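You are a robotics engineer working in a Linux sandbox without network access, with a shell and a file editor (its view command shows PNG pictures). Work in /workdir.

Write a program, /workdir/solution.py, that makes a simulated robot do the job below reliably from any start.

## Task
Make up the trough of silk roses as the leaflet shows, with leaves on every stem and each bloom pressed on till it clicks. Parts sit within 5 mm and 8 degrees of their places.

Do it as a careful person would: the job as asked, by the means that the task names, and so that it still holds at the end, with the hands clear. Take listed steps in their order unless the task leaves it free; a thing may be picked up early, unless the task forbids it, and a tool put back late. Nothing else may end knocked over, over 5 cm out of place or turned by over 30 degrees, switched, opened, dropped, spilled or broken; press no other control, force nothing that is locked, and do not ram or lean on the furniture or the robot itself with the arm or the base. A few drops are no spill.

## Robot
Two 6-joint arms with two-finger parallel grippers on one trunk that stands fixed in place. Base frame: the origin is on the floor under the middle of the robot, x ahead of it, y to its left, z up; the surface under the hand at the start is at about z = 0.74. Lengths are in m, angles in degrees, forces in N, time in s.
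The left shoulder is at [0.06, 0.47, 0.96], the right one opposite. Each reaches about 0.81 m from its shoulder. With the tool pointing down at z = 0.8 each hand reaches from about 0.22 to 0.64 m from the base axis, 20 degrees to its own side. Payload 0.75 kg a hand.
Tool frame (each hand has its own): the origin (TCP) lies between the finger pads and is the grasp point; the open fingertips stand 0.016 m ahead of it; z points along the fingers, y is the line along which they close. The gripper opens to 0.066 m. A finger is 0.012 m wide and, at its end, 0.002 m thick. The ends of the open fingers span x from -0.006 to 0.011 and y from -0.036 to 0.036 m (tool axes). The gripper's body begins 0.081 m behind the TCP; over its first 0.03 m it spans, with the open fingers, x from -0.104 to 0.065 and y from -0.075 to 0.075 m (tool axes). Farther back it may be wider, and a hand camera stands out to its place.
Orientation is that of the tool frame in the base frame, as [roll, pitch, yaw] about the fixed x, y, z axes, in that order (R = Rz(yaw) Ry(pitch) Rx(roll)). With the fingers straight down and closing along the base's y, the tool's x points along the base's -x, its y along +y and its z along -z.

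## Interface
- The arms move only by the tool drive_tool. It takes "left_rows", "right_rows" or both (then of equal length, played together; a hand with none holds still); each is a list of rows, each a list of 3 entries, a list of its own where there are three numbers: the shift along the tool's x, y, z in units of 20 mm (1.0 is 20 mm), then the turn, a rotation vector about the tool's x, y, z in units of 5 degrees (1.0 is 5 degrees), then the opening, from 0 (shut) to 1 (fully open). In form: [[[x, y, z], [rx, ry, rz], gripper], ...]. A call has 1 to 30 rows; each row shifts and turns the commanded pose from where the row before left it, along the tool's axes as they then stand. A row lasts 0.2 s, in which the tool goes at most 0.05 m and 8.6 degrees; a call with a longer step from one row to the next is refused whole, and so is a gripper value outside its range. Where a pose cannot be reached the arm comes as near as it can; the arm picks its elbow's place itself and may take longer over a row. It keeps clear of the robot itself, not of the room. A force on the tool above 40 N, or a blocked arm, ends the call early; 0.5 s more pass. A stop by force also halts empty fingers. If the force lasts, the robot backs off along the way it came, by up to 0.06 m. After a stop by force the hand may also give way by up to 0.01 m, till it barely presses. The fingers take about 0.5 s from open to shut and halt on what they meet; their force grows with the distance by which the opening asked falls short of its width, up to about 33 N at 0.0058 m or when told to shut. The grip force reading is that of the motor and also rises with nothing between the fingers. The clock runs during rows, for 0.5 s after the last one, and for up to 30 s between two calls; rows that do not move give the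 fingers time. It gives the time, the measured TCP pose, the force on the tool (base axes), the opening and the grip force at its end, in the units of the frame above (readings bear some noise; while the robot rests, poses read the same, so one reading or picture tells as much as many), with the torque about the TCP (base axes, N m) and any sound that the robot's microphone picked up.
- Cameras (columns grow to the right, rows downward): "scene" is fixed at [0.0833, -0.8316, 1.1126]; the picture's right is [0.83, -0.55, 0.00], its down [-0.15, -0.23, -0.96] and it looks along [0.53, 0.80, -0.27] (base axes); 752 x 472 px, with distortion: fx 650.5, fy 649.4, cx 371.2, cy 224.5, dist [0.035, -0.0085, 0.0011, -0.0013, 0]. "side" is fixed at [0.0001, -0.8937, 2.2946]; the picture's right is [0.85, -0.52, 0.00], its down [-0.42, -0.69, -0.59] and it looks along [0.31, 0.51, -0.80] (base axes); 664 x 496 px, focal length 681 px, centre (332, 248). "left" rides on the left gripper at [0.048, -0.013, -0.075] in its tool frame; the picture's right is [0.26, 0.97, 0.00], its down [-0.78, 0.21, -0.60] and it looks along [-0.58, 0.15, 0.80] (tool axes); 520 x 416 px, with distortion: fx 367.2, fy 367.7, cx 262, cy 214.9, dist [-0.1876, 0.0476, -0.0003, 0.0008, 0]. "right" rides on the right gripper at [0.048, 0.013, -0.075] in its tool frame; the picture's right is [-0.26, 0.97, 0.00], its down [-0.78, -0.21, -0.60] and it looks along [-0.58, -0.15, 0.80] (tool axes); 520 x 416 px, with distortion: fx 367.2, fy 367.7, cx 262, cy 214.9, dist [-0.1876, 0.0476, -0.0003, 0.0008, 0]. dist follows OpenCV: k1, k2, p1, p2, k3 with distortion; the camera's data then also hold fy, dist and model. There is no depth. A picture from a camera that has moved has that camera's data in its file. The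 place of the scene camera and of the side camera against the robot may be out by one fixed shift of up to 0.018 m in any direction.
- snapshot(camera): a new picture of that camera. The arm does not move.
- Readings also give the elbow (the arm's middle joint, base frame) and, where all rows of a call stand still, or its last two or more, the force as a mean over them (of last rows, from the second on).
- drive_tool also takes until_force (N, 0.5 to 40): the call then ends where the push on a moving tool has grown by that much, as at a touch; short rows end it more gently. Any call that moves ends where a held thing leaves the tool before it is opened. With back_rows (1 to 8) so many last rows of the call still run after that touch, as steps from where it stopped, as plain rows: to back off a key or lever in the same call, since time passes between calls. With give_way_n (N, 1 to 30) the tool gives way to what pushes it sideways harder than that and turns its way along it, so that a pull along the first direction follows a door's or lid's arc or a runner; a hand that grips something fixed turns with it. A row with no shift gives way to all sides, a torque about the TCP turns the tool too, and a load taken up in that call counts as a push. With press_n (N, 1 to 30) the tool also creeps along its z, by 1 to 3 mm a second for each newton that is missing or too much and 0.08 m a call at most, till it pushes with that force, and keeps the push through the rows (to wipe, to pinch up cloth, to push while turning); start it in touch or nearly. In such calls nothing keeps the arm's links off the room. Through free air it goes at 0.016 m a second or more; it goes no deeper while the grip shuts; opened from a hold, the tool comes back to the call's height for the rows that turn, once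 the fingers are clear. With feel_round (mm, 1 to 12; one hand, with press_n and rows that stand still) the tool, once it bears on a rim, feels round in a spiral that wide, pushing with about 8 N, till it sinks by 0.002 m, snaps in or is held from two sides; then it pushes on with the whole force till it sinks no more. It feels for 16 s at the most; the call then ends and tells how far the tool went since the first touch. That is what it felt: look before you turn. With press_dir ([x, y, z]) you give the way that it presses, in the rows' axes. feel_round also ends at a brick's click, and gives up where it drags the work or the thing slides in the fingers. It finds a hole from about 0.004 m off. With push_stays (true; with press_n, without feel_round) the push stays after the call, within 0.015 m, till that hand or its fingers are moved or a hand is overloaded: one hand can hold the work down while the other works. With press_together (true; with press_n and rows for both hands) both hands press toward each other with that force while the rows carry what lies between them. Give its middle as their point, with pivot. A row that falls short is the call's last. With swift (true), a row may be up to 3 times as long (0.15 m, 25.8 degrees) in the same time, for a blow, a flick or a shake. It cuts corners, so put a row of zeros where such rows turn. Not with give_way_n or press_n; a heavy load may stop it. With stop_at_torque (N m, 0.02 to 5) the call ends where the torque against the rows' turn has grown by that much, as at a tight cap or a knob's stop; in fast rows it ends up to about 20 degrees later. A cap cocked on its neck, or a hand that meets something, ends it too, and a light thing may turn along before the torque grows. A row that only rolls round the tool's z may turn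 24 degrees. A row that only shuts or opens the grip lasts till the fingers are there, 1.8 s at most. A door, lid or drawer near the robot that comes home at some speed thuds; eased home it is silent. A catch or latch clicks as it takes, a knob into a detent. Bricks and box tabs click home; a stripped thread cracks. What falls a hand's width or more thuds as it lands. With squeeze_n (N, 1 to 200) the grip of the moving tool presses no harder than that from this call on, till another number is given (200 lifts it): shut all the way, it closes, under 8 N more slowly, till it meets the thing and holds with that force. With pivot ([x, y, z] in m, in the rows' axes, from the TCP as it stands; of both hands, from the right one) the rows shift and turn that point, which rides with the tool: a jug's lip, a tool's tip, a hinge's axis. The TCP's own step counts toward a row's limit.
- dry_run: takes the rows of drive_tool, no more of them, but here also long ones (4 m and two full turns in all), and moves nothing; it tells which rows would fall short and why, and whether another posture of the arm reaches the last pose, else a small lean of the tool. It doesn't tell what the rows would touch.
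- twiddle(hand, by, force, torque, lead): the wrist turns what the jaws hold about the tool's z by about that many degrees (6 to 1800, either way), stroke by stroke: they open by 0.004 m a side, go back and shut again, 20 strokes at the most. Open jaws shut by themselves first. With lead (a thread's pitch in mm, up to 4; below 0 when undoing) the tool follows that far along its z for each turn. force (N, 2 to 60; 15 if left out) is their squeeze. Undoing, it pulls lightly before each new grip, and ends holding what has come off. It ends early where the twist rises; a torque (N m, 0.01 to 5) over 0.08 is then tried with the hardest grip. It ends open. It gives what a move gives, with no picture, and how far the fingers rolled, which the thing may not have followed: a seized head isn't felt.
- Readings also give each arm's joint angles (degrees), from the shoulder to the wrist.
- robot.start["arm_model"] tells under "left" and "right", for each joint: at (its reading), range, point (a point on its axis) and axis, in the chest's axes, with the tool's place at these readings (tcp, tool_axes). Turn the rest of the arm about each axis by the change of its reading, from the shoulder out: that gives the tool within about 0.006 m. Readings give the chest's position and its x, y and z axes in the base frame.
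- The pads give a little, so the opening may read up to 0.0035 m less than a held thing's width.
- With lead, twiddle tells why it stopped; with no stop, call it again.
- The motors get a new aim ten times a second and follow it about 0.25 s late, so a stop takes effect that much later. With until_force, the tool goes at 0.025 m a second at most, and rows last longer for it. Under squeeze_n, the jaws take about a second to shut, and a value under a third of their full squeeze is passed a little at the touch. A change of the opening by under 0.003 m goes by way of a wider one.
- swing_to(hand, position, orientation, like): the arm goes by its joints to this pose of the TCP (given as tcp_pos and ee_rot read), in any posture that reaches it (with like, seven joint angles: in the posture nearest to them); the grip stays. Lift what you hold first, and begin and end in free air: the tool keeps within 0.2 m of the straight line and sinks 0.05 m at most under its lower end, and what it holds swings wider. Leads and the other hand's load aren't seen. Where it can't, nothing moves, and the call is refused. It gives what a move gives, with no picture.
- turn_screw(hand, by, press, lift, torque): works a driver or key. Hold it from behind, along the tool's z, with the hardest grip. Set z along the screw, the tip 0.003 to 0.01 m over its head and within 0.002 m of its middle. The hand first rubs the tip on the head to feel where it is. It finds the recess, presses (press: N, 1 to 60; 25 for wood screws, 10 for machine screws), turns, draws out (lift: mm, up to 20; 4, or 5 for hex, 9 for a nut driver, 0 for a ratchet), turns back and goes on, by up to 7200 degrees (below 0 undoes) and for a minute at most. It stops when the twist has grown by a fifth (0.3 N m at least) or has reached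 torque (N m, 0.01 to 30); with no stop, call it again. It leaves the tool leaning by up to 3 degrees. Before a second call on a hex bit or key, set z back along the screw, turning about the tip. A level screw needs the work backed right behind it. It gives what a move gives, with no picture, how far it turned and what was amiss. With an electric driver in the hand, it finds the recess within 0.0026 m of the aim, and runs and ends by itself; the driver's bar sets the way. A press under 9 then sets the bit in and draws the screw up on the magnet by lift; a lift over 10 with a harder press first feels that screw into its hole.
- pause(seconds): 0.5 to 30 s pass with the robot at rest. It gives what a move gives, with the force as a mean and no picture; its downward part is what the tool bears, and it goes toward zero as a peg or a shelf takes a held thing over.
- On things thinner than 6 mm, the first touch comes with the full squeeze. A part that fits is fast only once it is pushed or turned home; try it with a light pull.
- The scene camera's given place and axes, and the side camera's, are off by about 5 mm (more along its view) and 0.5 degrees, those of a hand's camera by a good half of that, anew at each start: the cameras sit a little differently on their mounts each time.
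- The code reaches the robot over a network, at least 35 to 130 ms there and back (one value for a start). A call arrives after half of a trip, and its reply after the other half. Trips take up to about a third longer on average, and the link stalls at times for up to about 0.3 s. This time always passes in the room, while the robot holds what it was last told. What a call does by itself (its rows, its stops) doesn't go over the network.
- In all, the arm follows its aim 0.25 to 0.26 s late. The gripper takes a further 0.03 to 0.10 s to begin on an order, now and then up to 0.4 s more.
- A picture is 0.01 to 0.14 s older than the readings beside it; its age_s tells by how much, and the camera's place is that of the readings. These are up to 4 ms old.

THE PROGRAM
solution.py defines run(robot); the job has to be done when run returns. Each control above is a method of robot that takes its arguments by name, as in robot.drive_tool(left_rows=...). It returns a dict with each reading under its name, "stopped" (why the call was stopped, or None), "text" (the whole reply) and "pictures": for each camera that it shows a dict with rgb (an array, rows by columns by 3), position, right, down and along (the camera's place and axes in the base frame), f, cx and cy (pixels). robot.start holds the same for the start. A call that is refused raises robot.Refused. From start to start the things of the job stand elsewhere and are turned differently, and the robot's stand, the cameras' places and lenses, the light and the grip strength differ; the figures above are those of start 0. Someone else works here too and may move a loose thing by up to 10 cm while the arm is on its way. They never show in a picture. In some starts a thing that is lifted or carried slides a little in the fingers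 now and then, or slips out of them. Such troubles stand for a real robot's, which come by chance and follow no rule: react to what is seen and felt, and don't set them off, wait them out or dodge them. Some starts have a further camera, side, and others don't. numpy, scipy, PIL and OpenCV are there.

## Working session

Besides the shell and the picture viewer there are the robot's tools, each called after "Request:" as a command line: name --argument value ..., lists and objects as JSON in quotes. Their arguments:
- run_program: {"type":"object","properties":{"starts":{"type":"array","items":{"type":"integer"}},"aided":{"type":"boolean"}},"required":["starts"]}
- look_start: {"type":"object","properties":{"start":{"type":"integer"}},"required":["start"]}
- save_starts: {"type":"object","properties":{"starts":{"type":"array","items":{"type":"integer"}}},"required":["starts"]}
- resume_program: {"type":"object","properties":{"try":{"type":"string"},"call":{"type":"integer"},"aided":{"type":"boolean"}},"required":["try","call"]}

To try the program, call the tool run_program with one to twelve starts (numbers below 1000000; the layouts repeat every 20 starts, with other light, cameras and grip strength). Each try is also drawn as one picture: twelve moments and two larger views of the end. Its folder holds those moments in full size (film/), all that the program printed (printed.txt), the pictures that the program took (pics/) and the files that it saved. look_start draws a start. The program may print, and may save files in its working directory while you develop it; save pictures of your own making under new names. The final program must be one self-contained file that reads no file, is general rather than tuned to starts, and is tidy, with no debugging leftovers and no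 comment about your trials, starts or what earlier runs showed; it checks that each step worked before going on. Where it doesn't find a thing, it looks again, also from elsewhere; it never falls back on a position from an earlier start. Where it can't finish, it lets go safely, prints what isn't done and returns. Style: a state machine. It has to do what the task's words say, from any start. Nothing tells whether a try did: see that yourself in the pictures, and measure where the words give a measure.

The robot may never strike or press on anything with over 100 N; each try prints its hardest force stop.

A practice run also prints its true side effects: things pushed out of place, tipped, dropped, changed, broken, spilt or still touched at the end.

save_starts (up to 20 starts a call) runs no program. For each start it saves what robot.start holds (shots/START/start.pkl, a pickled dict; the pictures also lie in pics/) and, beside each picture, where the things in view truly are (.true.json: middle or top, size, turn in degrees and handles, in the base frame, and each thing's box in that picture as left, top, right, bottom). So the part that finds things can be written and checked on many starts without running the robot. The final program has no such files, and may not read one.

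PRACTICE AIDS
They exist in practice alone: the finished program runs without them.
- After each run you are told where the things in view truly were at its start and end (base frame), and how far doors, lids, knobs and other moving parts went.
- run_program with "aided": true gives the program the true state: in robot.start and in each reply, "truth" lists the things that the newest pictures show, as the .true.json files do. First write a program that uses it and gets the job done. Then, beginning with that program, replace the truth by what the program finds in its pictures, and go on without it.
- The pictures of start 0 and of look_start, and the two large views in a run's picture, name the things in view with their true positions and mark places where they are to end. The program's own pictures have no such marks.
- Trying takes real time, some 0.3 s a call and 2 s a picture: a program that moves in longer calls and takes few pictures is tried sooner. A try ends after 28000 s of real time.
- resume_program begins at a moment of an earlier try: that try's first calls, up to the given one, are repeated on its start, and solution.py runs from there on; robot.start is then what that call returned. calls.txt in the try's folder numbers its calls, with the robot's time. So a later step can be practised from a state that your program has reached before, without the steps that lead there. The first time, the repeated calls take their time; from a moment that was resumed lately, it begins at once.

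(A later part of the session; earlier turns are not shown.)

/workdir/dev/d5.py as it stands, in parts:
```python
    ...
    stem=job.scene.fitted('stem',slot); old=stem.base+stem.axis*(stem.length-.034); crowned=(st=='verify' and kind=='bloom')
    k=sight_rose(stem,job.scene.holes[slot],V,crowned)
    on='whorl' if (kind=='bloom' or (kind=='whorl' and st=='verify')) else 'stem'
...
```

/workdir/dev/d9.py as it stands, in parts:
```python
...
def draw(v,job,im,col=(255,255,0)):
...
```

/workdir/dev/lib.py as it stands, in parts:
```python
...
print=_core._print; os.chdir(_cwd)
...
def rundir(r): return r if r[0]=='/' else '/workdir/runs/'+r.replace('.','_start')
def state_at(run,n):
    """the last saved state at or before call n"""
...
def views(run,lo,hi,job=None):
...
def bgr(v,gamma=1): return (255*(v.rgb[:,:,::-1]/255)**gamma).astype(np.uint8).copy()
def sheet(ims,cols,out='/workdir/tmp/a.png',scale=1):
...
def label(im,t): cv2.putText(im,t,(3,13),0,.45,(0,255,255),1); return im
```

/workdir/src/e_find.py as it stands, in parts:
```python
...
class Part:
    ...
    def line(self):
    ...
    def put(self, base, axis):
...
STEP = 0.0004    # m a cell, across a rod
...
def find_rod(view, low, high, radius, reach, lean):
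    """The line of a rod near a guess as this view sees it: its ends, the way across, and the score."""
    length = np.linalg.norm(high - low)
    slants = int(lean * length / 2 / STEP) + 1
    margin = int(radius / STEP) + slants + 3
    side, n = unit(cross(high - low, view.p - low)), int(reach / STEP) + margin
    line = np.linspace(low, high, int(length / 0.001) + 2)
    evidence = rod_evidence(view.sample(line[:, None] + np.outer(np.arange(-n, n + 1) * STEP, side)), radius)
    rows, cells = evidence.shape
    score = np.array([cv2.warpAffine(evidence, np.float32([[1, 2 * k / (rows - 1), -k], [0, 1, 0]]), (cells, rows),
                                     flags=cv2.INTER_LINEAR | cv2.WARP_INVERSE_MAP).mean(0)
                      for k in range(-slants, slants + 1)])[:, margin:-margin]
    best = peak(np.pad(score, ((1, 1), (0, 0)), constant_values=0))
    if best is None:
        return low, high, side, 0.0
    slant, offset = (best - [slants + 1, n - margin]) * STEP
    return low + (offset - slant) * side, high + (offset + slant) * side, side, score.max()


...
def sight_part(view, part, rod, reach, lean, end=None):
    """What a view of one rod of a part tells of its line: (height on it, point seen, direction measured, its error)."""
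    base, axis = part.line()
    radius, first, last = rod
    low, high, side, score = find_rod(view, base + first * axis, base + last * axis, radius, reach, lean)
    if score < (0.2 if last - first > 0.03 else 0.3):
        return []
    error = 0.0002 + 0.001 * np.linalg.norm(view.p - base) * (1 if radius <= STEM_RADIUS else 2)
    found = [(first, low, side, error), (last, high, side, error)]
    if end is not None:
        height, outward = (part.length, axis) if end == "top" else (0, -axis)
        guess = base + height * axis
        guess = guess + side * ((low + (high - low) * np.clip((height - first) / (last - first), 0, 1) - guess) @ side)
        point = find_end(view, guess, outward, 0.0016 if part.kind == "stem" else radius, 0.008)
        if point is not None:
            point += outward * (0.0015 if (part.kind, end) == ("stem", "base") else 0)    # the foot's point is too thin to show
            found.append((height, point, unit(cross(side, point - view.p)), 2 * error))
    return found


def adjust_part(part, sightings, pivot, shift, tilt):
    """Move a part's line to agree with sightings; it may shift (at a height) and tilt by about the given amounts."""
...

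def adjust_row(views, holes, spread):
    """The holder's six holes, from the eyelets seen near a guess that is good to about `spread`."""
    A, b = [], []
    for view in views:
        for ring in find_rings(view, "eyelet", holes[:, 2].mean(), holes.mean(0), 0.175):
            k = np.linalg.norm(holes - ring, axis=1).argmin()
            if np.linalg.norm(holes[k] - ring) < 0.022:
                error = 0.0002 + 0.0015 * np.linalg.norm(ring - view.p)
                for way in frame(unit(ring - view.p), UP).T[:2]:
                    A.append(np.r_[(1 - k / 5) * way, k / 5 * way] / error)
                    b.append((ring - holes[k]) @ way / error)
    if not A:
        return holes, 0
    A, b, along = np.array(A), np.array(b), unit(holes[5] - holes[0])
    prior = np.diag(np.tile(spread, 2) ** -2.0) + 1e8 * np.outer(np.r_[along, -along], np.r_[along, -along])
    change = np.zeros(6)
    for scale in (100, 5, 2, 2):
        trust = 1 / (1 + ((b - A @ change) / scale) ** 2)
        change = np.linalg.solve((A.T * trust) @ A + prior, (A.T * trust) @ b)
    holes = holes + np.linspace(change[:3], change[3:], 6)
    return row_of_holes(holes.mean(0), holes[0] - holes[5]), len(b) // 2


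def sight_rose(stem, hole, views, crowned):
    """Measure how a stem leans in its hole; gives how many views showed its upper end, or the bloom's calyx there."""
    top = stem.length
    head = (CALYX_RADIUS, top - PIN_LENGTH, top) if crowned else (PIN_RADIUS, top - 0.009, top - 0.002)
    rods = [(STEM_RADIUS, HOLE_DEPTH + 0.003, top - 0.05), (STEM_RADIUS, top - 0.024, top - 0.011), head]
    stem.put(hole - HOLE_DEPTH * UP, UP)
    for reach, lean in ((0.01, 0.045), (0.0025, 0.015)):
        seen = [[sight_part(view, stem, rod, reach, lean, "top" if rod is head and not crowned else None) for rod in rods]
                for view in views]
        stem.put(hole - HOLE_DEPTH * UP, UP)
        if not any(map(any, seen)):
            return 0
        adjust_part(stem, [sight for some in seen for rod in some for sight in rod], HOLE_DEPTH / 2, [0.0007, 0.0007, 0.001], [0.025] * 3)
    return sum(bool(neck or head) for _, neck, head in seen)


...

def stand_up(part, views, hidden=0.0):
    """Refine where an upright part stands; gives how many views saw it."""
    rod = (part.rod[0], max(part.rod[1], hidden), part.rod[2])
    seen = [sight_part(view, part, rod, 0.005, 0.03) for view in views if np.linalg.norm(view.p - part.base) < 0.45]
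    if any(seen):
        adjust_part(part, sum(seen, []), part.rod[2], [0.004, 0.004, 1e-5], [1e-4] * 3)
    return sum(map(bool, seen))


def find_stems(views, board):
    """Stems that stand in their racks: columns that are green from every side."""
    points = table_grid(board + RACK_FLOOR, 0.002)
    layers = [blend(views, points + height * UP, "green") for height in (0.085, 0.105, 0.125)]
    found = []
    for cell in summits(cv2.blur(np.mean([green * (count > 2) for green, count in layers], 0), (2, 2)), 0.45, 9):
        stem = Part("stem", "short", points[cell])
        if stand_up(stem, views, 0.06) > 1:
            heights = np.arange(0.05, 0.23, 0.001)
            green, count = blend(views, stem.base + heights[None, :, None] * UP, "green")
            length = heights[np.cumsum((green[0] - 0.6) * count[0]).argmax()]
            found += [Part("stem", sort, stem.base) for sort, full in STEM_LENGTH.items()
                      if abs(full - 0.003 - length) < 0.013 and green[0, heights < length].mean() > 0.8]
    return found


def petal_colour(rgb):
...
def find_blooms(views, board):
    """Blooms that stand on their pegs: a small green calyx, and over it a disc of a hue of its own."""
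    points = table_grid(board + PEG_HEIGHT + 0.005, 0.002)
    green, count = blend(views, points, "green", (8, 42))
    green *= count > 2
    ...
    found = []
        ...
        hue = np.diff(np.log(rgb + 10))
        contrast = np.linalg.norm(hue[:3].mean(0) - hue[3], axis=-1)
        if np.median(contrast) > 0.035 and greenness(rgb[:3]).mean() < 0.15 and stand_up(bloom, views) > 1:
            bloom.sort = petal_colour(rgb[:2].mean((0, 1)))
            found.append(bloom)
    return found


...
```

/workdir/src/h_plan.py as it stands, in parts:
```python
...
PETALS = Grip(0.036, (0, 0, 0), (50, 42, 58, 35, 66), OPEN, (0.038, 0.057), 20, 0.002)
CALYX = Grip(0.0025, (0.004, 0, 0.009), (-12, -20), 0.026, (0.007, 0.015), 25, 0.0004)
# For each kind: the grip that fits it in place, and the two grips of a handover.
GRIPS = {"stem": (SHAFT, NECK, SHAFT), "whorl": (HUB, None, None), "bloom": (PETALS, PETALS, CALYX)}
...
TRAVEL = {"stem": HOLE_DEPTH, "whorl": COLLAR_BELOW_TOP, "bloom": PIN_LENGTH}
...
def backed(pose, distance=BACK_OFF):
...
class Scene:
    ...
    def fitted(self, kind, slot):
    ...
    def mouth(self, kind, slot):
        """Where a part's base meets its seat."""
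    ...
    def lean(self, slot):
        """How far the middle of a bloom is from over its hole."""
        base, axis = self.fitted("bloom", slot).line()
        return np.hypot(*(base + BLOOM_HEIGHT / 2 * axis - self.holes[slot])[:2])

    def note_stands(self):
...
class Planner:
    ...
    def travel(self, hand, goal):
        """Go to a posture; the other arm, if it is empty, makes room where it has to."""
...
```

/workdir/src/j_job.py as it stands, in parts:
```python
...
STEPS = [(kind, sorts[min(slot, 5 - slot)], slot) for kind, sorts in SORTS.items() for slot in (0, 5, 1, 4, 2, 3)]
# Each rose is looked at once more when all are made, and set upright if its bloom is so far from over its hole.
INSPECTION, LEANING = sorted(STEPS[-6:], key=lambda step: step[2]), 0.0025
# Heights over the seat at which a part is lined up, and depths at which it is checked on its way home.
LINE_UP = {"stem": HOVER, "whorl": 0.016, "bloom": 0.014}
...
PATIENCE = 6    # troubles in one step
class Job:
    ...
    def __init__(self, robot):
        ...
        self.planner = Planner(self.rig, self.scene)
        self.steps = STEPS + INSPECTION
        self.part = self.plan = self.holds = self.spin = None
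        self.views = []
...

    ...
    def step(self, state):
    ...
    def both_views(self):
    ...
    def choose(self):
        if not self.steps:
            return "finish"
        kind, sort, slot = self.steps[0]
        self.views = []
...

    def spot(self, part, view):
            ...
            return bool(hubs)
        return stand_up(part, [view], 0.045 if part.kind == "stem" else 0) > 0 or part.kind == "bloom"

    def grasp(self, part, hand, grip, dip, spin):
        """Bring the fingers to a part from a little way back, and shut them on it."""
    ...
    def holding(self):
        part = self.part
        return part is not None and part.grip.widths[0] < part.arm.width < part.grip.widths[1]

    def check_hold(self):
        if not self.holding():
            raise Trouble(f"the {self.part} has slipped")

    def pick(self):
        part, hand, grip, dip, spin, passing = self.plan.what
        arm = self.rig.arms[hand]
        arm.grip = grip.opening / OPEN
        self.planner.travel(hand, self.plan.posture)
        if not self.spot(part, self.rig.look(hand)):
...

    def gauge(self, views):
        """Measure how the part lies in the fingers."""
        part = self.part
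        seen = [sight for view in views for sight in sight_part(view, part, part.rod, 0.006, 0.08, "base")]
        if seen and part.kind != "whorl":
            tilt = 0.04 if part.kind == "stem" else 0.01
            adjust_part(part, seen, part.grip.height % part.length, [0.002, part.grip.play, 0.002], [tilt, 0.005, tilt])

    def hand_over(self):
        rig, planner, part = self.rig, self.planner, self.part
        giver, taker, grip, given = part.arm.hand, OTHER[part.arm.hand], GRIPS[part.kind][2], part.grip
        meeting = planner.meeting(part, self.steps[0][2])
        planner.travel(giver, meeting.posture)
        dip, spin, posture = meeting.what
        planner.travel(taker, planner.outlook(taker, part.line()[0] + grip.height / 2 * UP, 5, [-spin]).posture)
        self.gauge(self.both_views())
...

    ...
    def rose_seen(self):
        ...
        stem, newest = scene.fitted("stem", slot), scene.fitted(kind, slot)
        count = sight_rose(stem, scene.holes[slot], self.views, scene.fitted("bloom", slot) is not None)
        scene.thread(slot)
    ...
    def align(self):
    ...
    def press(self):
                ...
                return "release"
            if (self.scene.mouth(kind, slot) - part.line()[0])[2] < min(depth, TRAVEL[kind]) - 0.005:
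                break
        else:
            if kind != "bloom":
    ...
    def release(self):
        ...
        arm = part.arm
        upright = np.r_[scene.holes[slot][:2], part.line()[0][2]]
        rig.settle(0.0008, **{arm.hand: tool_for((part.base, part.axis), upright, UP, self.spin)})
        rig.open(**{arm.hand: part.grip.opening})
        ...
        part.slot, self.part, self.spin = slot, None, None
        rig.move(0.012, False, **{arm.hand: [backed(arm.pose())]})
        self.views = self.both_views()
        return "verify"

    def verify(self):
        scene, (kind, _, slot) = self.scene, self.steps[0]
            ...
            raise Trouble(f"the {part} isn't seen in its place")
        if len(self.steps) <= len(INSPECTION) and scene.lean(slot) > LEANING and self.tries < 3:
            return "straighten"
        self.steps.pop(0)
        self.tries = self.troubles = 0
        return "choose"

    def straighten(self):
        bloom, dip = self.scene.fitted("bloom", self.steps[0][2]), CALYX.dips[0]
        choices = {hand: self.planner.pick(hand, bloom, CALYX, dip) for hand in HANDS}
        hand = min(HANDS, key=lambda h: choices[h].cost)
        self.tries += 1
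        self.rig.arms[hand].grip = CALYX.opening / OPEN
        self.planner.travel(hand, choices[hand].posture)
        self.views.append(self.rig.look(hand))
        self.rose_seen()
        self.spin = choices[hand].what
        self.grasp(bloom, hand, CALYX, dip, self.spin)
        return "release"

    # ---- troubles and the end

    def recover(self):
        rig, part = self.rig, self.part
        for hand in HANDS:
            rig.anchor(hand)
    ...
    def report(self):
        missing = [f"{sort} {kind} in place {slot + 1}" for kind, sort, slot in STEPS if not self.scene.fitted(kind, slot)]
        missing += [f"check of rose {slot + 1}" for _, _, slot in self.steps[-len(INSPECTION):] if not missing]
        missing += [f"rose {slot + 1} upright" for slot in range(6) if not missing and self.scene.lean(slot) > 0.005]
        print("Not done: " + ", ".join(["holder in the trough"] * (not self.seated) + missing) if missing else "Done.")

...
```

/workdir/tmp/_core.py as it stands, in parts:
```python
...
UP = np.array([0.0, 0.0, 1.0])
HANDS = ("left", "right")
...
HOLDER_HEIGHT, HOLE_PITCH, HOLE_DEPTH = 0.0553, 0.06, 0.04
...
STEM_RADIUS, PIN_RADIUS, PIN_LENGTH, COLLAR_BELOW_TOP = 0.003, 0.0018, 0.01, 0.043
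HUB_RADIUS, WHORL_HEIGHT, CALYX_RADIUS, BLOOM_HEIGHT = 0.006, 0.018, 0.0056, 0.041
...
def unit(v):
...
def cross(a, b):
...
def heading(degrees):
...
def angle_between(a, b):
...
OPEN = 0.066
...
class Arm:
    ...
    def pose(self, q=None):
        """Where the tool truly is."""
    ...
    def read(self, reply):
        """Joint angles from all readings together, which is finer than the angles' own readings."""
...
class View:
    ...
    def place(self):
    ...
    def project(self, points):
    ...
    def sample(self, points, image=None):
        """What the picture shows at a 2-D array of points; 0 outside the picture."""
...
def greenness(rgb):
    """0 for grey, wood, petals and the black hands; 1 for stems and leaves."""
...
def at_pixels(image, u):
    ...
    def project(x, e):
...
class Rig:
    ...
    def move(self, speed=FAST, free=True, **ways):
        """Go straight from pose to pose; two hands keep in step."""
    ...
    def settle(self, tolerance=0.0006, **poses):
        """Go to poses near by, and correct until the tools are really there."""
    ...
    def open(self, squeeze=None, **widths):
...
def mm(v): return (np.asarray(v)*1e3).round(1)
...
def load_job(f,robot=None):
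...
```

```bash
cd /workdir; cp -r src tmp/src_019; python - <<'E'
import re
def sub(f,a,b,n=1):
    s=open(f).read(); assert s.count(a)>=1,(f,a); assert n==0 or s.count(a)==n,(f,a,s.count(a)); open(f,'w').write(s.replace(a,b))
E='src/e_find.py'; J='src/j_job.py'; H='src/h_plan.py'
# --- rose measure about the trough's place
sub(E,'''    """Measure how a stem leans in its hole; gives how many views showed its upper end, or the bloom's calyx there."""''',
'''    """Measure how a stem stands near a hole; gives how many views showed its upper end, or the bloom's calyx there."""''')
sub(E,"((0.01, 0.045), (0.0025, 0.015))","((0.011, 0.045), (0.0025, 0.015))")
sub(E,"[0.0007, 0.0007, 0.001], [0.025] * 3)","[0.0015, 0.0015, 0.001], [0.025] * 3)")
# --- standing parts
sub(E,'''def stand_up(part, views, hidden=0.0):
    """Refine where an upright part stands; gives how many views saw it."""
    rod = (part.rod[0], max(part.rod[1], hidden), part.rod[2])
''','''def stand_up(part, views):
    """Refine where a stem stands in its rack or a bloom on its peg; gives how many views saw it."""
    rod = (STEM_RADIUS, 0.05, part.rod[2]) if part.kind == "stem" else (CALYX_RADIUS, 0.001, 0.005)
''')
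sub(E,"stand_up(stem, views, 0.06)","stand_up(stem, views)")
sub(E,'''        if np.median(contrast) > 0.035 and greenness(rgb[:3]).mean() < 0.15 and stand_up(bloom, views) > 1:
''','''        if np.percentile(contrast, 25) > 0.037 and greenness(rgb[:3]).mean() < 0.15:
            stand_up(bloom, views)
''')
sub(E,'''def adjust_row(views, holes, spread):''','''def locate_calyx(bloom, views):
    """Shift a held bloom to where the views show a green calyx of its width, free below and with petals above."""
    base, axis = bloom.line()
    steps = np.arange(-10, 11) * 0.0015
    shifts = np.stack(np.meshgrid(steps, steps, steps), -1).reshape(-1, 1, 3)
    inside = [(s, h) for s in (-4, 0, 4) for h in (2, 5, 8)]
    outside = [(s, h) for s in (-8, 8) for h in (1, 4, 7)] + [(s, h) for s in (-3, 3) for h in (-4, 26)]
    score = -np.linalg.norm(shifts[:, 0], axis=1) / 0.06
    for view in views:
        cell = 0.001 * np.array([unit(cross(axis, view.p - base)), axis])
        score += (view.sample(base + shifts + inside @ cell, view.green).mean(1)
                  - view.sample(base + shifts + outside @ cell, view.green).mean(1))
    bloom.put(base + shifts[score.argmax(), 0], axis)
    return np.linalg.norm(shifts[score.argmax()])


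def adjust_row(views, holes, spread):''')
sub(H,'''        """How far the middle of a bloom is from over its hole."""
        base, axis = self.fitted("bloom", slot).line()
        return np.hypot(*(base + BLOOM_HEIGHT / 2 * axis - self.holes[slot])[:2])
''','''        """Where the middle of a bloom is from its place, seen from above."""
        base, axis = self.fitted("bloom", slot).line()
        return (base + BLOOM_HEIGHT / 2 * axis - self.trough[slot]) * [1, 1, 0]

    def plumb(self, slot):
        """The line along which a stem is let go: between its foot and its place, as the holder has play in the trough."""
        stem = self.fitted("stem", slot)
        return self.holes[slot] if stem is None else (stem.base + HOLE_DEPTH / 2 * stem.axis + self.trough[slot]) / 2
''')
sub(H,'''# For each kind: the grip''','''GENTLE = CALYX._replace(opening=0.032, squeeze=2)
# For each kind: the grip''')
sub(J,'''# Each rose is looked at once more when all are made, and set upright if its bloom is so far from over its hole.
INSPECTION, LEANING = sorted(STEPS[-6:], key=lambda step: step[2]), 0.0025
''','''# When all roses are made they are inspected in rounds, and set upright where a bloom is so far from its place.
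INSPECTION, LEANING = sorted(STEPS[-6:], key=lambda step: step[2]), (0.003, 0.0037, 0.004, 0.0045)
''')
sub(J,'''        self.steps = STEPS + INSPECTION
''','''        self.steps, self.rounds, self.leaning, self.touched = list(STEPS), list(LEANING), np.inf, True
        self.bias = np.zeros(3)
''')
sub(J,'''        if not self.steps:
            return "finish"
        kind''','''        if not self.steps and self.touched and self.rounds:
            self.steps, self.leaning, self.touched = list(INSPECTION), self.rounds.pop(0), False
        if not self.steps:
            return "finish"
        kind''')
sub(J,'''        return stand_up(part, [view], 0.045 if part.kind == "stem" else 0) > 0 or part.kind == "bloom"
''','''        petals = view.sample(part.base + part.shape[None, :, :3] * [0.5, 0.5, 1])[0]
        return stand_up(part, [view]) > 0 or petal_colour(np.median(petals, 0)) == part.sort
''')
sub(J,'''        part = self.part
        seen = [sight for view in views for sight in sight_part(view, part, part.rod, 0.006, 0.08, "base")]
        if seen and part.kind != "whorl":
            tilt = 0.04 if part.kind == "stem" else 0.01
            adjust_part(part, seen, part.grip.height % part.length, [0.002, part.grip.play, 0.002], [tilt, 0.005, tilt])
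''','''        part = self.part
        if part.kind == "stem":
            passes = [(0.012, 0.25, 0.1, 0.005)] * (self.tries > 0) + [(0.006, 0.08, 0.04, 0.005)]
        elif part.grip == PETALS and len(views) > 1 and locate_calyx(part, views) > 0.004:
            passes = [(0.004, 0.3, 0.1, 0.1), (0.003, 0.1, 0.03, 0.03)]
        else:
            passes = [(0.005, 0.08, 0.01, 0.005)] * (part.kind == "bloom")
        pivot = part.grip.height % part.length if part.kind == "stem" else 0.005
        for reach, lean, pitch, roll in passes:
            if seen := [sight for view in views for sight in sight_part(view, part, part.rod, reach, lean, "base")]:
                adjust_part(part, seen, pivot, [0.002, part.grip.play, 0.002], [pitch, roll, pitch])
''')
sub(J,"sight_rose(stem, scene.holes[slot], self.views,","sight_rose(stem, scene.trough[slot], self.views,")
sub(J,'''            if (self.scene.mouth(kind, slot) - part.line()[0])[2] < min(depth, TRAVEL[kind]) - 0.005:
                break
''','''            sunk = (self.scene.mouth(kind, slot) - part.line()[0])[2]
            if not min(depth, TRAVEL[kind]) - 0.005 < sunk < TRAVEL[kind] + 0.004:
                break
''')
sub(J,'''        upright = np.r_[scene.holes[slot][:2], part.line()[0][2]]
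        rig.settle(0.0008,''','''        upright = np.r_[(scene.plumb(slot) + self.bias)[:2], part.line()[0][2]]
        rig.settle(0.0005,''')
sub(J,'''        rig.move(0.012, False, **{arm.hand: [backed(arm.pose())]})
        self.views = self.both_views()
''','''        rig.move(0.012, False, **{arm.hand: [backed(arm.pose())]})
        if self.leaning < np.inf:
            rig.open(**{arm.hand: OPEN})
        self.views = self.both_views()
''')
sub(J,'''        if len(self.steps) <= len(INSPECTION) and scene.lean(slot) > LEANING and self.tries < 3:
            return "straighten"
        self.steps.pop(0)
        self.tries = self.troubles = 0
''','''        if kind == "bloom" and np.linalg.norm(scene.lean(slot)) > self.leaning and self.tries < PATIENCE:
            return "straighten"
        self.steps.pop(0)
        self.tries = self.troubles = 0
        self.bias = np.zeros(3)
''')
s=open(J).read(); a=s.index("    def straighten(self):"); b=s.index("    # ---- troubles and the end")
s=s[:a]+'''    def straighten(self):
        """Take a leaning rose lightly by its calyx. It tips a little as it is let go, so later tries aim against that."""
        scene, slot, dip = self.scene, self.steps[0][2], GENTLE.dips[0]
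        bloom = scene.fitted("bloom", slot)
        if self.tries:
            self.bias = np.clip(self.bias - 0.3 * scene.lean(slot), -0.0015, 0.0015)
        self.tries, self.touched = self.tries + 1, True
        choices = {hand: self.planner.pick(hand, bloom, GENTLE, dip) for hand in HANDS}
        hand = min(HANDS, key=lambda h: choices[h].cost)
        self.rig.arms[hand].grip = GENTLE.opening / OPEN
        self.planner.travel(hand, choices[hand].posture)
        self.spin = choices[hand].what
        aside = heading(self.spin + 90)
        bloom.put(bloom.base + aside * ((scene.plumb(slot) - bloom.base) @ aside), UP)
        self.grasp(bloom, hand, GENTLE, dip, self.spin)
        return "release"

'''+s[b:]
open(J,'w').write(s)
sub(J,'''        missing += [f"check of rose {slot + 1}" for _, _, slot in self.steps[-len(INSPECTION):] if not missing]
        missing += [f"rose {slot + 1} upright" for slot in range(6) if not missing and self.scene.lean(slot) > 0.005]
''','''        missing = missing or [f"check of rose {slot + 1}" for _, _, slot in self.steps]
        missing = missing or [f"rose {slot + 1} upright" for slot in range(6) if np.linalg.norm(self.scene.lean(slot)) > 0.005]
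''')
E
cat > dev/g1.py <<'E'
"""offline gauge test for blooms: compares to truth if there is any"""
from lib import *
import copy
for run in sys.argv[1:]:
  for f in sorted(glob.glob(rundir(run)+'/s_*align.pkl'))[:40]:
    n=int(os.path.basename(f)[2:6]); job=load_job(f); p=job.part
    if p.kind!='bloom': continue
    V=[v for v in views(run,n+1,n+7,job) if 'align' in v.name][:3]
    if len(V)==3 and V[2].d['qs'][p.arm.hand].tolist()!=V[0].d['qs'][p.arm.hand].tolist() and np.abs(V[2].d['qs'][p.arm.hand]-V[0].d['qs'][p.arm.hand]).max()>.002: V=V[:2]
    for h in HANDS: job.rig.arms[h].q=V[0].d['qs'][h]
    p.grip=PETALS if p.grip.height==PETALS.height else CALYX
    b0,a0=p.line(); q=copy.copy(p); c=locate_calyx(q,V) if p.grip==PETALS else 0; job.gauge(V); b,a=p.line()
    if p.grip==PETALS: print(run,n,f'coarse {c*1e3:.1f} moved',mm(b-b0),f'tilt {angle_between(a,a0):.1f}')
E
cd dev; python g1.py 019.100 019.101 019.102 019.103 019.105 | awk '{printf "%s | ", $0; if (NR%2==0) print ""}'; python g1.py 019.104 | head -12
```

```text
019.100 464 coarse 1.5 moved [-1.2  0.6  0.9] tilt 0.0 | 019.100 523 coarse 0.0 moved [-0.5  0.7  0.4] tilt 0.0 | 
019.100 589 coarse 1.5 moved [ 1.4 -0.2  0.4] tilt 0.0 | 019.101 486 coarse 1.5 moved [ 1.4 -0.4  0.9] tilt 0.0 | 
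019.101 554 coarse 1.5 moved [ 0.9 -0.5  2.5] tilt 0.0 | 019.101 622 coarse 2.6 moved [ 1.5 -0.8  0.6] tilt 0.0 | 
019.101 631 coarse 1.5 moved [0.5 0.8 1.9] tilt 0.0 | 019.102 524 coarse 1.5 moved [1.8 0.4 1.8] tilt 0.0 | 
019.102 670 coarse 2.1 moved [2.1 0.8 0.5] tilt 0.0 | 019.102 737 coarse 0.0 moved [ 0.3 -0.8  0.4] tilt 0.0 | 
019.103 569 coarse 0.0 moved [0.4 0.7 1. ] tilt 0.0 | 019.103 638 coarse 0.0 moved [0.6 0.4 1.4] tilt 0.0 | 
019.103 708 coarse 1.5 moved [-0.1 -0.3  2.1] tilt 0.1 | 019.105 477 coarse 1.5 moved [1.7 0.3 2.2] tilt 0.0 | 
019.105 539 coarse 1.5 moved [-0.9  1.6  1.5] tilt 0.0 | 019.105 605 coarse 0.0 moved [ 0.8 -0.3  1.1] tilt 0.0 | 
019.104 485 coarse 2.1 moved [ 1.2 -0.8  1.3] tilt 0.0
019.104 625 coarse 2.1 moved [1.7 0.7 0.6] tilt 0.0
019.104 687 coarse 9.6 moved [-2.1 -8.6  4.8] tilt 5.4
019.104 700 coarse 7.8 moved [-4.7 -5.1  5.5] tilt 4.5
019.104 712 coarse 8.1 moved [-5.7 -5.2  4.4] tilt 4.9
019.104 722 coarse 8.1 moved [-5.6 -5.2  5.1] tilt 6.5
019.104 741 coarse 8.1 moved [-4.2 -5.7  4.9] tilt 5.5
019.104 755 coarse 1.5 moved [1.2 0.8 2.7] tilt 0.0
019.104 767 coarse 1.5 moved [-0.7 -0.4 -1. ] tilt 0.0
019.104 775 coarse 2.6 moved [0.5 0.  0.5] tilt 0.1
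019.104 794 coarse 0.0 moved [ 0.3 -0.3  0.8] tilt 0.0
019.104 808 coarse 1.5 moved [0.  0.  0.4] tilt 0.0
```

```bash
cd /workdir/dev; cat > g2.py <<'E'
from lib import *
from d9 import draw
ims=[]; run=sys.argv[1]
for n in map(int,sys.argv[2:]):
    job=state_at(run,n); p=job.part; V=[v for v in views(run,n+1,n+4,job) if 'align' in v.name][:2]
    for h in HANDS: job.rig.arms[h].q=V[0].d['qs'][h]
    p.grip=PETALS; a0=p.line()[1]; locate_calyx(p,V)
    for reach,lean,t in ((.004,.4,.2),(.003,.1,.1)):
        seen=[s for v in V for s in sight_part(v,p,p.rod,reach,lean,'base')]; adjust_part(p,seen,.005,[.002]*3,[t,t,t])
    print(n,len(seen),angle_between(a0,p.line()[1]),p.axis)
    for v in V:
        im=bgr(v,.7); c=v.project(p.line()[0]+.02*p.line()[1]).round().astype(int); draw(v,job,im); r=60 if v.arm is not p.arm else 150
        ims.append(label(cv2.resize(cv2.copyMakeBorder(im,200,200,200,200,0)[c[1]+200-r:c[1]+200+r,c[0]+200-r:c[0]+200+r],(330,330),interpolation=cv2.INTER_CUBIC),v.name))
sheet(ims,4)
E
python g2.py 019.104 625 687 767 808
```

```text
625 6 0.3751566104541764 [-0.6389 -0.0036 -0.7693]
687 6 6.005722484068394 [-0.7049  0.0902 -0.7035]
767 6 6.386176218043017 [-0.6746  0.0449 -0.7368]
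808 6 6.973783041273625 [-0.6859  0.0922 -0.7218]
```

View /workdir/tmp/a.png

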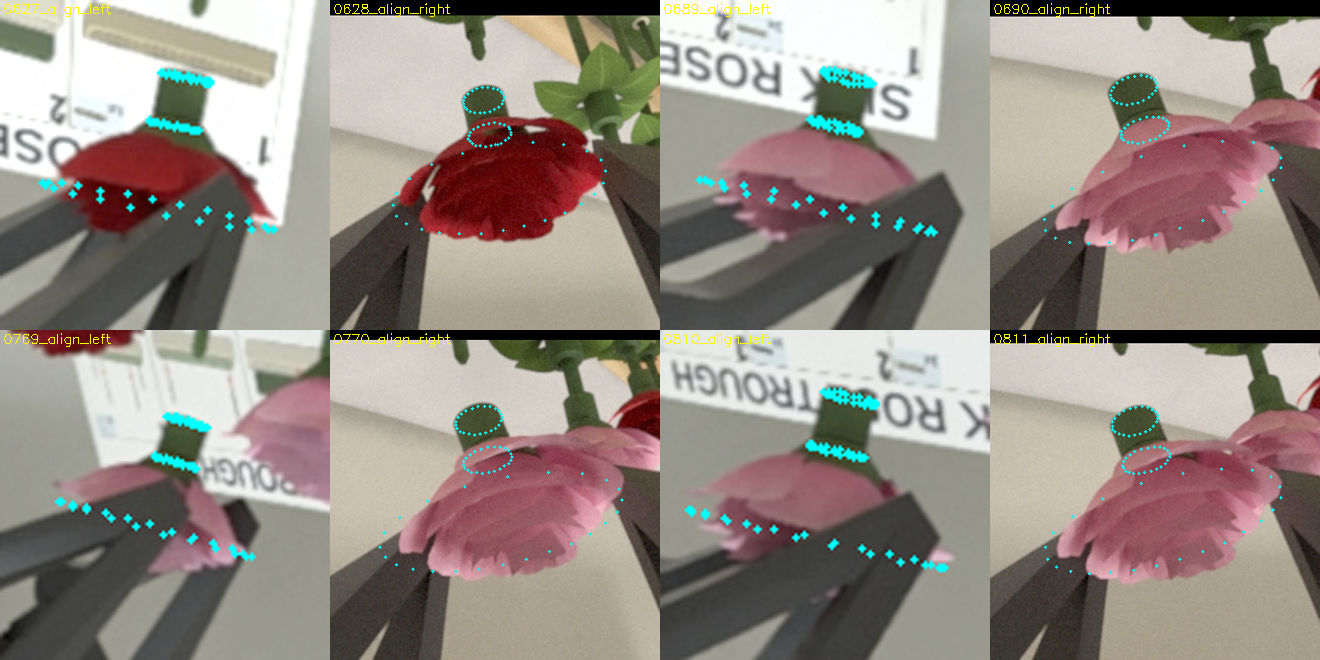

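```bash
cd /workdir; python - <<'E'
J='src/j_job.py'; s=open(J).read(); a=s.index("    def gauge(self, views):"); b=s.index("    def hand_over(self):")
s=s[:a]+'''    def gauge(self, views):
        """Measure how the part lies in the fingers: from where it was last, and more widely after a miss."""
        part = self.part
        if part.kind == "whorl":
            return
        if part.grip == PETALS and len(views) > 1:
            locate_calyx(part, views)
        stem, play = part.kind == "stem", part.grip.play
        wide = [(0.012, 0.25)] * (self.tries > 0) if stem else [(0.005, 0.3)]
        for reach, lean in wide + [(0.006 if stem else 0.003, 0.08)]:
            if seen := [sight for view in views for sight in sight_part(view, part, part.rod, reach, lean, "base")]:
                adjust_part(part, seen, part.grip.height % part.length if stem else 0.005, [0.002, play, 0.002],
                            [lean / 2, lean / 2 if part.grip == PETALS else 0.005, lean / 2])

'''+s[b:]
open(J,'w').write(s)
E
sed -i 's/    if p.grip==PETALS: print(run,n,f.coarse.*/    print(run,n,"P" if p.grip==PETALS else "C",f"{c*1e3:.0f}",mm(b-b0),f"{angle_between(a,a0):.1f}")/' dev/g1.py
cd dev; python g1.py 019.100 019.101 019.102 019.103 019.105 | sort -k3,3 -s | awk '{printf "%s | ", $0; if (NR%3==0) print ""}'
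```

```text
019.100 441 C 0 [ 0.2 -1.   1.7] 1.3 | 019.100 500 C 0 [ 1.2 -1.   2.5] 6.4 | 019.100 561 C 0 [ 0.2 -0.3  1. ] 1.5 | 
019.101 461 C 0 [ 0.2 -0.4  0.2] 0.3 | 019.101 529 C 0 [ 1.2 -0.4  1.4] 0.3 | 019.101 593 C 0 [ 0.2 -0.2  1.1] 0.3 | 
019.102 495 C 0 [0.1 0.1 0.1] 4.9 | 019.102 568 C 0 [ 0.6 -0.8  1.1] 3.6 | 019.102 708 C 0 [-0.7  0.2  0.1] 0.5 | 
019.103 545 C 0 [ 0.7 -2.1  2.5] 7.6 | 019.103 613 C 0 [ 2.4 -1.   2.7] 7.0 | 019.103 680 C 0 [-0.1 -0.3  1.3] 1.4 | 
019.105 452 C 0 [-1.9  3.4 -1.8] 3.5 | 019.105 513 C 0 [-0.  -0.2  1. ] 0.7 | 019.105 576 C 0 [ 0.4 -0.5  1.5] 0.4 | 
019.100 464 P 2 [-1.1  0.7  1.3] 1.0 | 019.100 523 P 0 [-0.5  0.7  0.4] 0.5 | 019.100 589 P 2 [ 1.3 -0.   0.1] 2.0 | 
019.101 486 P 2 [ 1.4 -0.4  1.2] 1.0 | 019.101 554 P 2 [ 1.2 -0.5  2.8] 3.6 | 019.101 622 P 3 [ 1.6 -0.7  0.9] 1.5 | 
019.101 631 P 2 [0.5 0.9 2.1] 1.3 | 019.102 524 P 2 [1.9 0.7 1.8] 8.2 | 019.102 670 P 2 [2.2 0.9 0.5] 2.2 | 
019.102 737 P 0 [ 0.2 -0.6  0.2] 2.7 | 019.103 569 P 0 [1.8 0.5 1.5] 14.2 | 019.103 638 P 0 [0.7 0.4 1.6] 1.4 | 
019.103 708 P 2 [-0.4  0.1  2. ] 4.6 | 019.105 477 P 2 [1.6 0.4 2.5] 1.9 | 019.105 539 P 2 [-0.9  1.6  1.7] 1.4 | 
019.105 605 P 0 [ 0.9 -0.1  1.2] 2.4 | 
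```

```bash
cd /workdir/dev; python g2.py 019.103 569 708; cp ../tmp/a.png ../tmp/b.png; python g2.py 019.102 524 737; python - <<'E'
import cv2,numpy as np
cv2.imwrite('/workdir/tmp/a.png',np.vstack([cv2.imread('/workdir/tmp/b.png'),cv2.imread('/workdir/tmp/a.png')]))
E
```

```text
569 3 19.33614748230097 [-0.4719 -0.3177 -0.8224]
708 6 4.44060269748223 [-0.7984 -0.0684 -0.5983]
524 6 11.834547007732384 [-0.5092 -0.2048 -0.8359]
737 6 3.059498288982198 [-0.8057 -0.0479 -0.5904]
```

View /workdir/tmp/a.png

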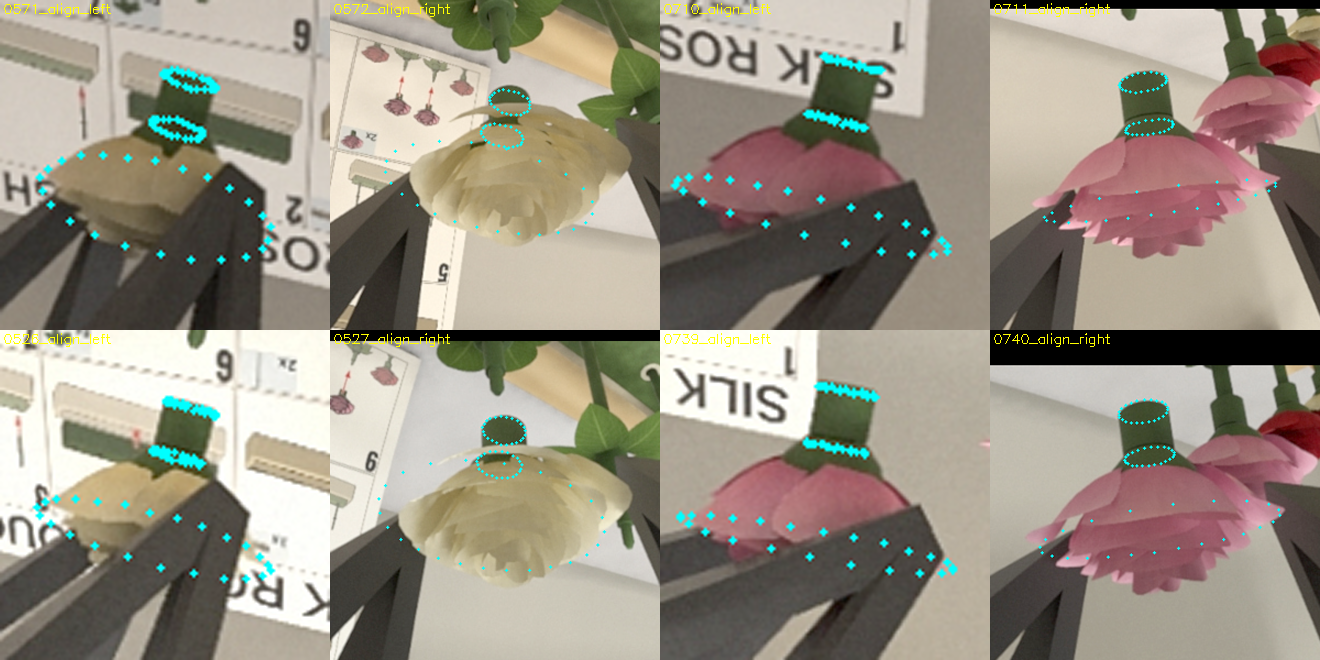

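```bash
cd /workdir; python - <<'E'
def sub(f,a,b,n=1):
    s=open(f).read(); assert s.count(a)==n,(f,a,s.count(a)); open(f,'w').write(s.replace(a,b))
E='src/e_find.py'; J='src/j_job.py'
sub(E,'''    """The line of a rod near a guess as this view sees it: its ends, the way across, and the score."""''',
'''    """The line of a rod near a guess as a view sees it: its ends, the way across, the score, and the stretch in sight."""''')
sub(E,'''        return low, high, side, 0.0
    slant, offset = (best - [slants + 1, n - margin]) * STEP
    return low + (offset - slant) * side, high + (offset + slant) * side, side, score.max()
''','''        return low, high, side, 0.0, None
    slant, offset = best - [slants + 1, n - margin]
    shares = np.linspace(0, 1, rows)
    weight = at_pixels(evidence, np.c_[n + offset + slant * (2 * shares - 1), np.arange(rows)]) ** 2 + 1e-6
    middle = np.average(shares, weights=weight)
    half = np.sqrt(3 * np.average((shares - middle) ** 2, weights=weight))
    return (low + (offset - slant) * STEP * side, high + (offset + slant) * STEP * side, side, score.max(),
            np.clip([middle - half, middle + half], 0, 1))
''')
sub(E,"low, high, side, score = find_rod(","low, high, side, score, stretch = find_rod(")
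sub(E,'''    found = [(first, low, side, error), (last, high, side, error)]
''','''    found = [(first + share * (last - first), low + share * (high - low), side, error) for share in stretch]
''')
sub(E,"np.clip((height - first) / (last - first), 0, 1)","np.clip((height - first) / (last - first), *stretch)")
s=open(J).read(); a=s.index("    def gauge(self, views):"); b=s.index("    def hand_over(self):")
s=s[:a]+'''    def gauge(self, views):
        """Measure how the part lies in the fingers; more widely where it may have slid in them."""
        part, slid = self.part, self.tries > 0
        if part.grip == PETALS and len(views) > 1:
            slid |= locate_calyx(part, views) > 0.004
        if part.kind == "stem":
            pivot, passes = part.grip.height % part.length, [(0.012, 0.25, 0.1)] * slid + [(0.006, 0.08, 0.04)]
        else:
            pivot, passes = 0.005, [(0.005, 0.25, 0.06), (0.003, 0.08, 0.03)] if slid else [(0.005, 0.08, 0.015)]
        for reach, lean, tilt in passes if part.kind != "whorl" else ():
            if seen := [sight for view in views for sight in sight_part(view, part, part.rod, reach, lean, "base")]:
                adjust_part(part, seen, pivot, [0.002, part.grip.play, 0.002], [tilt, tilt if part.grip == PETALS else 0.005, tilt])

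'''+s[b:]
open(J,'w').write(s)
E
cd dev; sed -i 's/    b0,a0=p.line(); q=copy/    job.tries=1; b0,a0=p.line(); q=copy/' g1.py; python g1.py 019.100 019.101 019.102 019.103 019.105 | sort -k3,3 -s | awk '{printf "%s | ", $0; if (NR%3==0) print ""}';  python g1.py 019.104 | head -8; sed -i 's/job.scene.holes\[slot\],V/job.scene.trough[slot],V/' d5.py;  python d5.py 018.6 018.7 018.8 018.9 018.12 018.13 | tail -32
```

```text
019.100 441 C 0 [ 0.3 -1.1  1.7] 0.1 | 019.100 500 C 0 [ 1.6 -0.9  2.7] 1.0 | 019.100 561 C 0 [ 0.3 -0.3  1. ] 0.2 | 
019.101 461 C 0 [ 0.2 -0.4  0.2] 0.0 | 019.101 529 C 0 [ 1.1 -0.4  1.4] 0.1 | 019.101 593 C 0 [ 0.3 -0.2  1.1] 0.1 | 
019.102 495 C 0 [-0.1 -0.1  0.4] 0.5 | 019.102 568 C 0 [ 0.7 -0.9  1.4] 0.4 | 019.102 708 C 0 [-0.7  0.2  0.1] 0.1 | 
019.103 545 C 0 [ 1.  -2.2  2.4] 0.7 | 019.103 613 C 0 [ 1.8 -0.6  1.7] 0.4 | 019.103 680 C 0 [-0.  -0.3  1.3] 0.2 | 
019.105 452 C 0 [-2.7  4.2 -1.1] 0.5 | 019.105 513 C 0 [ 0.1 -0.2  1. ] 0.1 | 019.105 576 C 0 [ 0.4 -0.5  1.5] 0.1 | 
019.100 464 P 2 [-1.1  0.7  1.3] 0.4 | 019.100 523 P 0 [-0.5  0.7  0.4] 0.2 | 019.100 589 P 2 [ 1.3 -0.1  0.4] 1.3 | 
019.101 486 P 2 [ 1.4 -0.5  1.2] 0.5 | 019.101 554 P 2 [ 1.1 -0.5  2.6] 1.7 | 019.101 622 P 3 [ 1.5 -0.7  0.8] 0.8 | 
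019.101 631 P 2 [0.5 0.8 2.1] 0.7 | 019.102 524 P 2 [1.7 0.5 2.1] 2.3 | 019.102 670 P 2 [2.  0.8 0.4] 0.7 | 
019.102 737 P 0 [ 0.2 -0.6  0.5] 1.9 | 019.103 569 P 0 [2.4 0.2 1. ] 5.8 | 019.103 638 P 0 [0.6 0.4 1.6] 0.7 | 
019.103 708 P 2 [-0.3 -0.1  2. ] 3.2 | 019.105 477 P 2 [1.7 0.3 2.5] 0.7 | 019.105 539 P 2 [-1.   1.6  1.7] 0.6 | 
019.105 605 P 0 [ 0.9 -0.2  1.1] 1.3 | 019.104 459 C 0 [-0.3  0.6 -0.6] 0.1
019.104 485 P 2 [ 1.1 -0.8  1.1] 0.1
019.104 522 C 0 [-0.3 -0.1  1. ] 0.1
019.104 625 P 2 [1.5 0.7 1. ] 0.2
019.104 664 C 0 [ 0.8 -0.4  1.3] 0.6
019.104 687 P 10 [-2.3 -8.5  4.7] 2.3
019.104 700 P 8 [-4.8 -5.1  5.2] 2.0
019.104 712 P 8 [-5.8 -5.1  4.3] 2.5
018.6 528 align bloom 4 views 1 err [ 3.2 -0.7  0.4] lean 0.9
018.7 265 align whorl 0 views 1 err [ 1.1  2.3 -0.5] lean 0.3
018.7 315 align whorl 1 views 1 err [ 0.5  1.8 -0.3] lean 1.9
018.7 393 align whorl 3 views 1 err [ 1.7 -2.4 -0.5] lean 1.8
018.7 401 align whorl 3 views 1 err [ 1.6 -2.5 -0.5] lean 1.9
018.7 409 align whorl 3 views 1 err [ 1.6 -2.2 -0.6] lean 1.8
018.7 417 align whorl 3 views 1 err [ 1.6 -2.2 -0.6] lean 1.8
018.8 271 align whorl 0 views 1 err [0.1 2.1 0.1] lean 1.0
018.8 325 align whorl 1 views 1 err [-0.   2.2 -0.1] lean 1.0
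018.8 337 verify whorl 1 views 2 err [-2.2  0.5  0.5] lean 1.2
018.8 384 align whorl 2 views 1 err [ 0.   3.  -0.5] lean 1.5
018.8 397 verify whorl 2 views 2 err [-2.5  1.3  0.6] lean 1.9
018.8 425 verify whorl 3 views 2 err [-1.1  1.5  0.7] lean 1.7
018.8 486 verify bloom 5 views 1 err [-2.1  1.2 -0.3] lean 0.4
018.8 512 align bloom 1 views 2 err [-1.4  1.2  0.3] lean 1.2
018.8 523 verify bloom 1 views 2 err [-2.3  1.1 -0.3] lean 1.1
018.8 549 verify bloom 4 views 2 err [-0.4  1.8 -0.3] lean 1.2
018.8 576 align bloom 2 views 1 err [-1.7  1.8  0.8] lean 1.9
018.13 203 verify stem 4 views 2 err [ 1.7 -1.3  0.4] lean 0.3
018.13 355 align whorl 4 views 1 err [ 1.6 -1.1 -0.7] lean 0.4
alignbloom 15 views [0 7 8] mean [-0.1  0.3  0.6] sd [1.2 0.9 0.3]
alignwhorl 25 views [ 0 20  5] mean [ 0.5  0.1 -0.2] sd [0.7 1.5 0.3]
verifybloom 12 views [ 0  1 11] mean [-0.3  0.3 -0.3] sd [1.1 0.8 0. ]
verifystem 34 views [ 0  0 34] mean [ 0.   0.  -0.1] sd [0.6 0.6 0.4]
verifywhorl 22 views [ 0  0 22] mean [-0.2 -0.1  0.4] sd [0.9 0.8 0.3]
```

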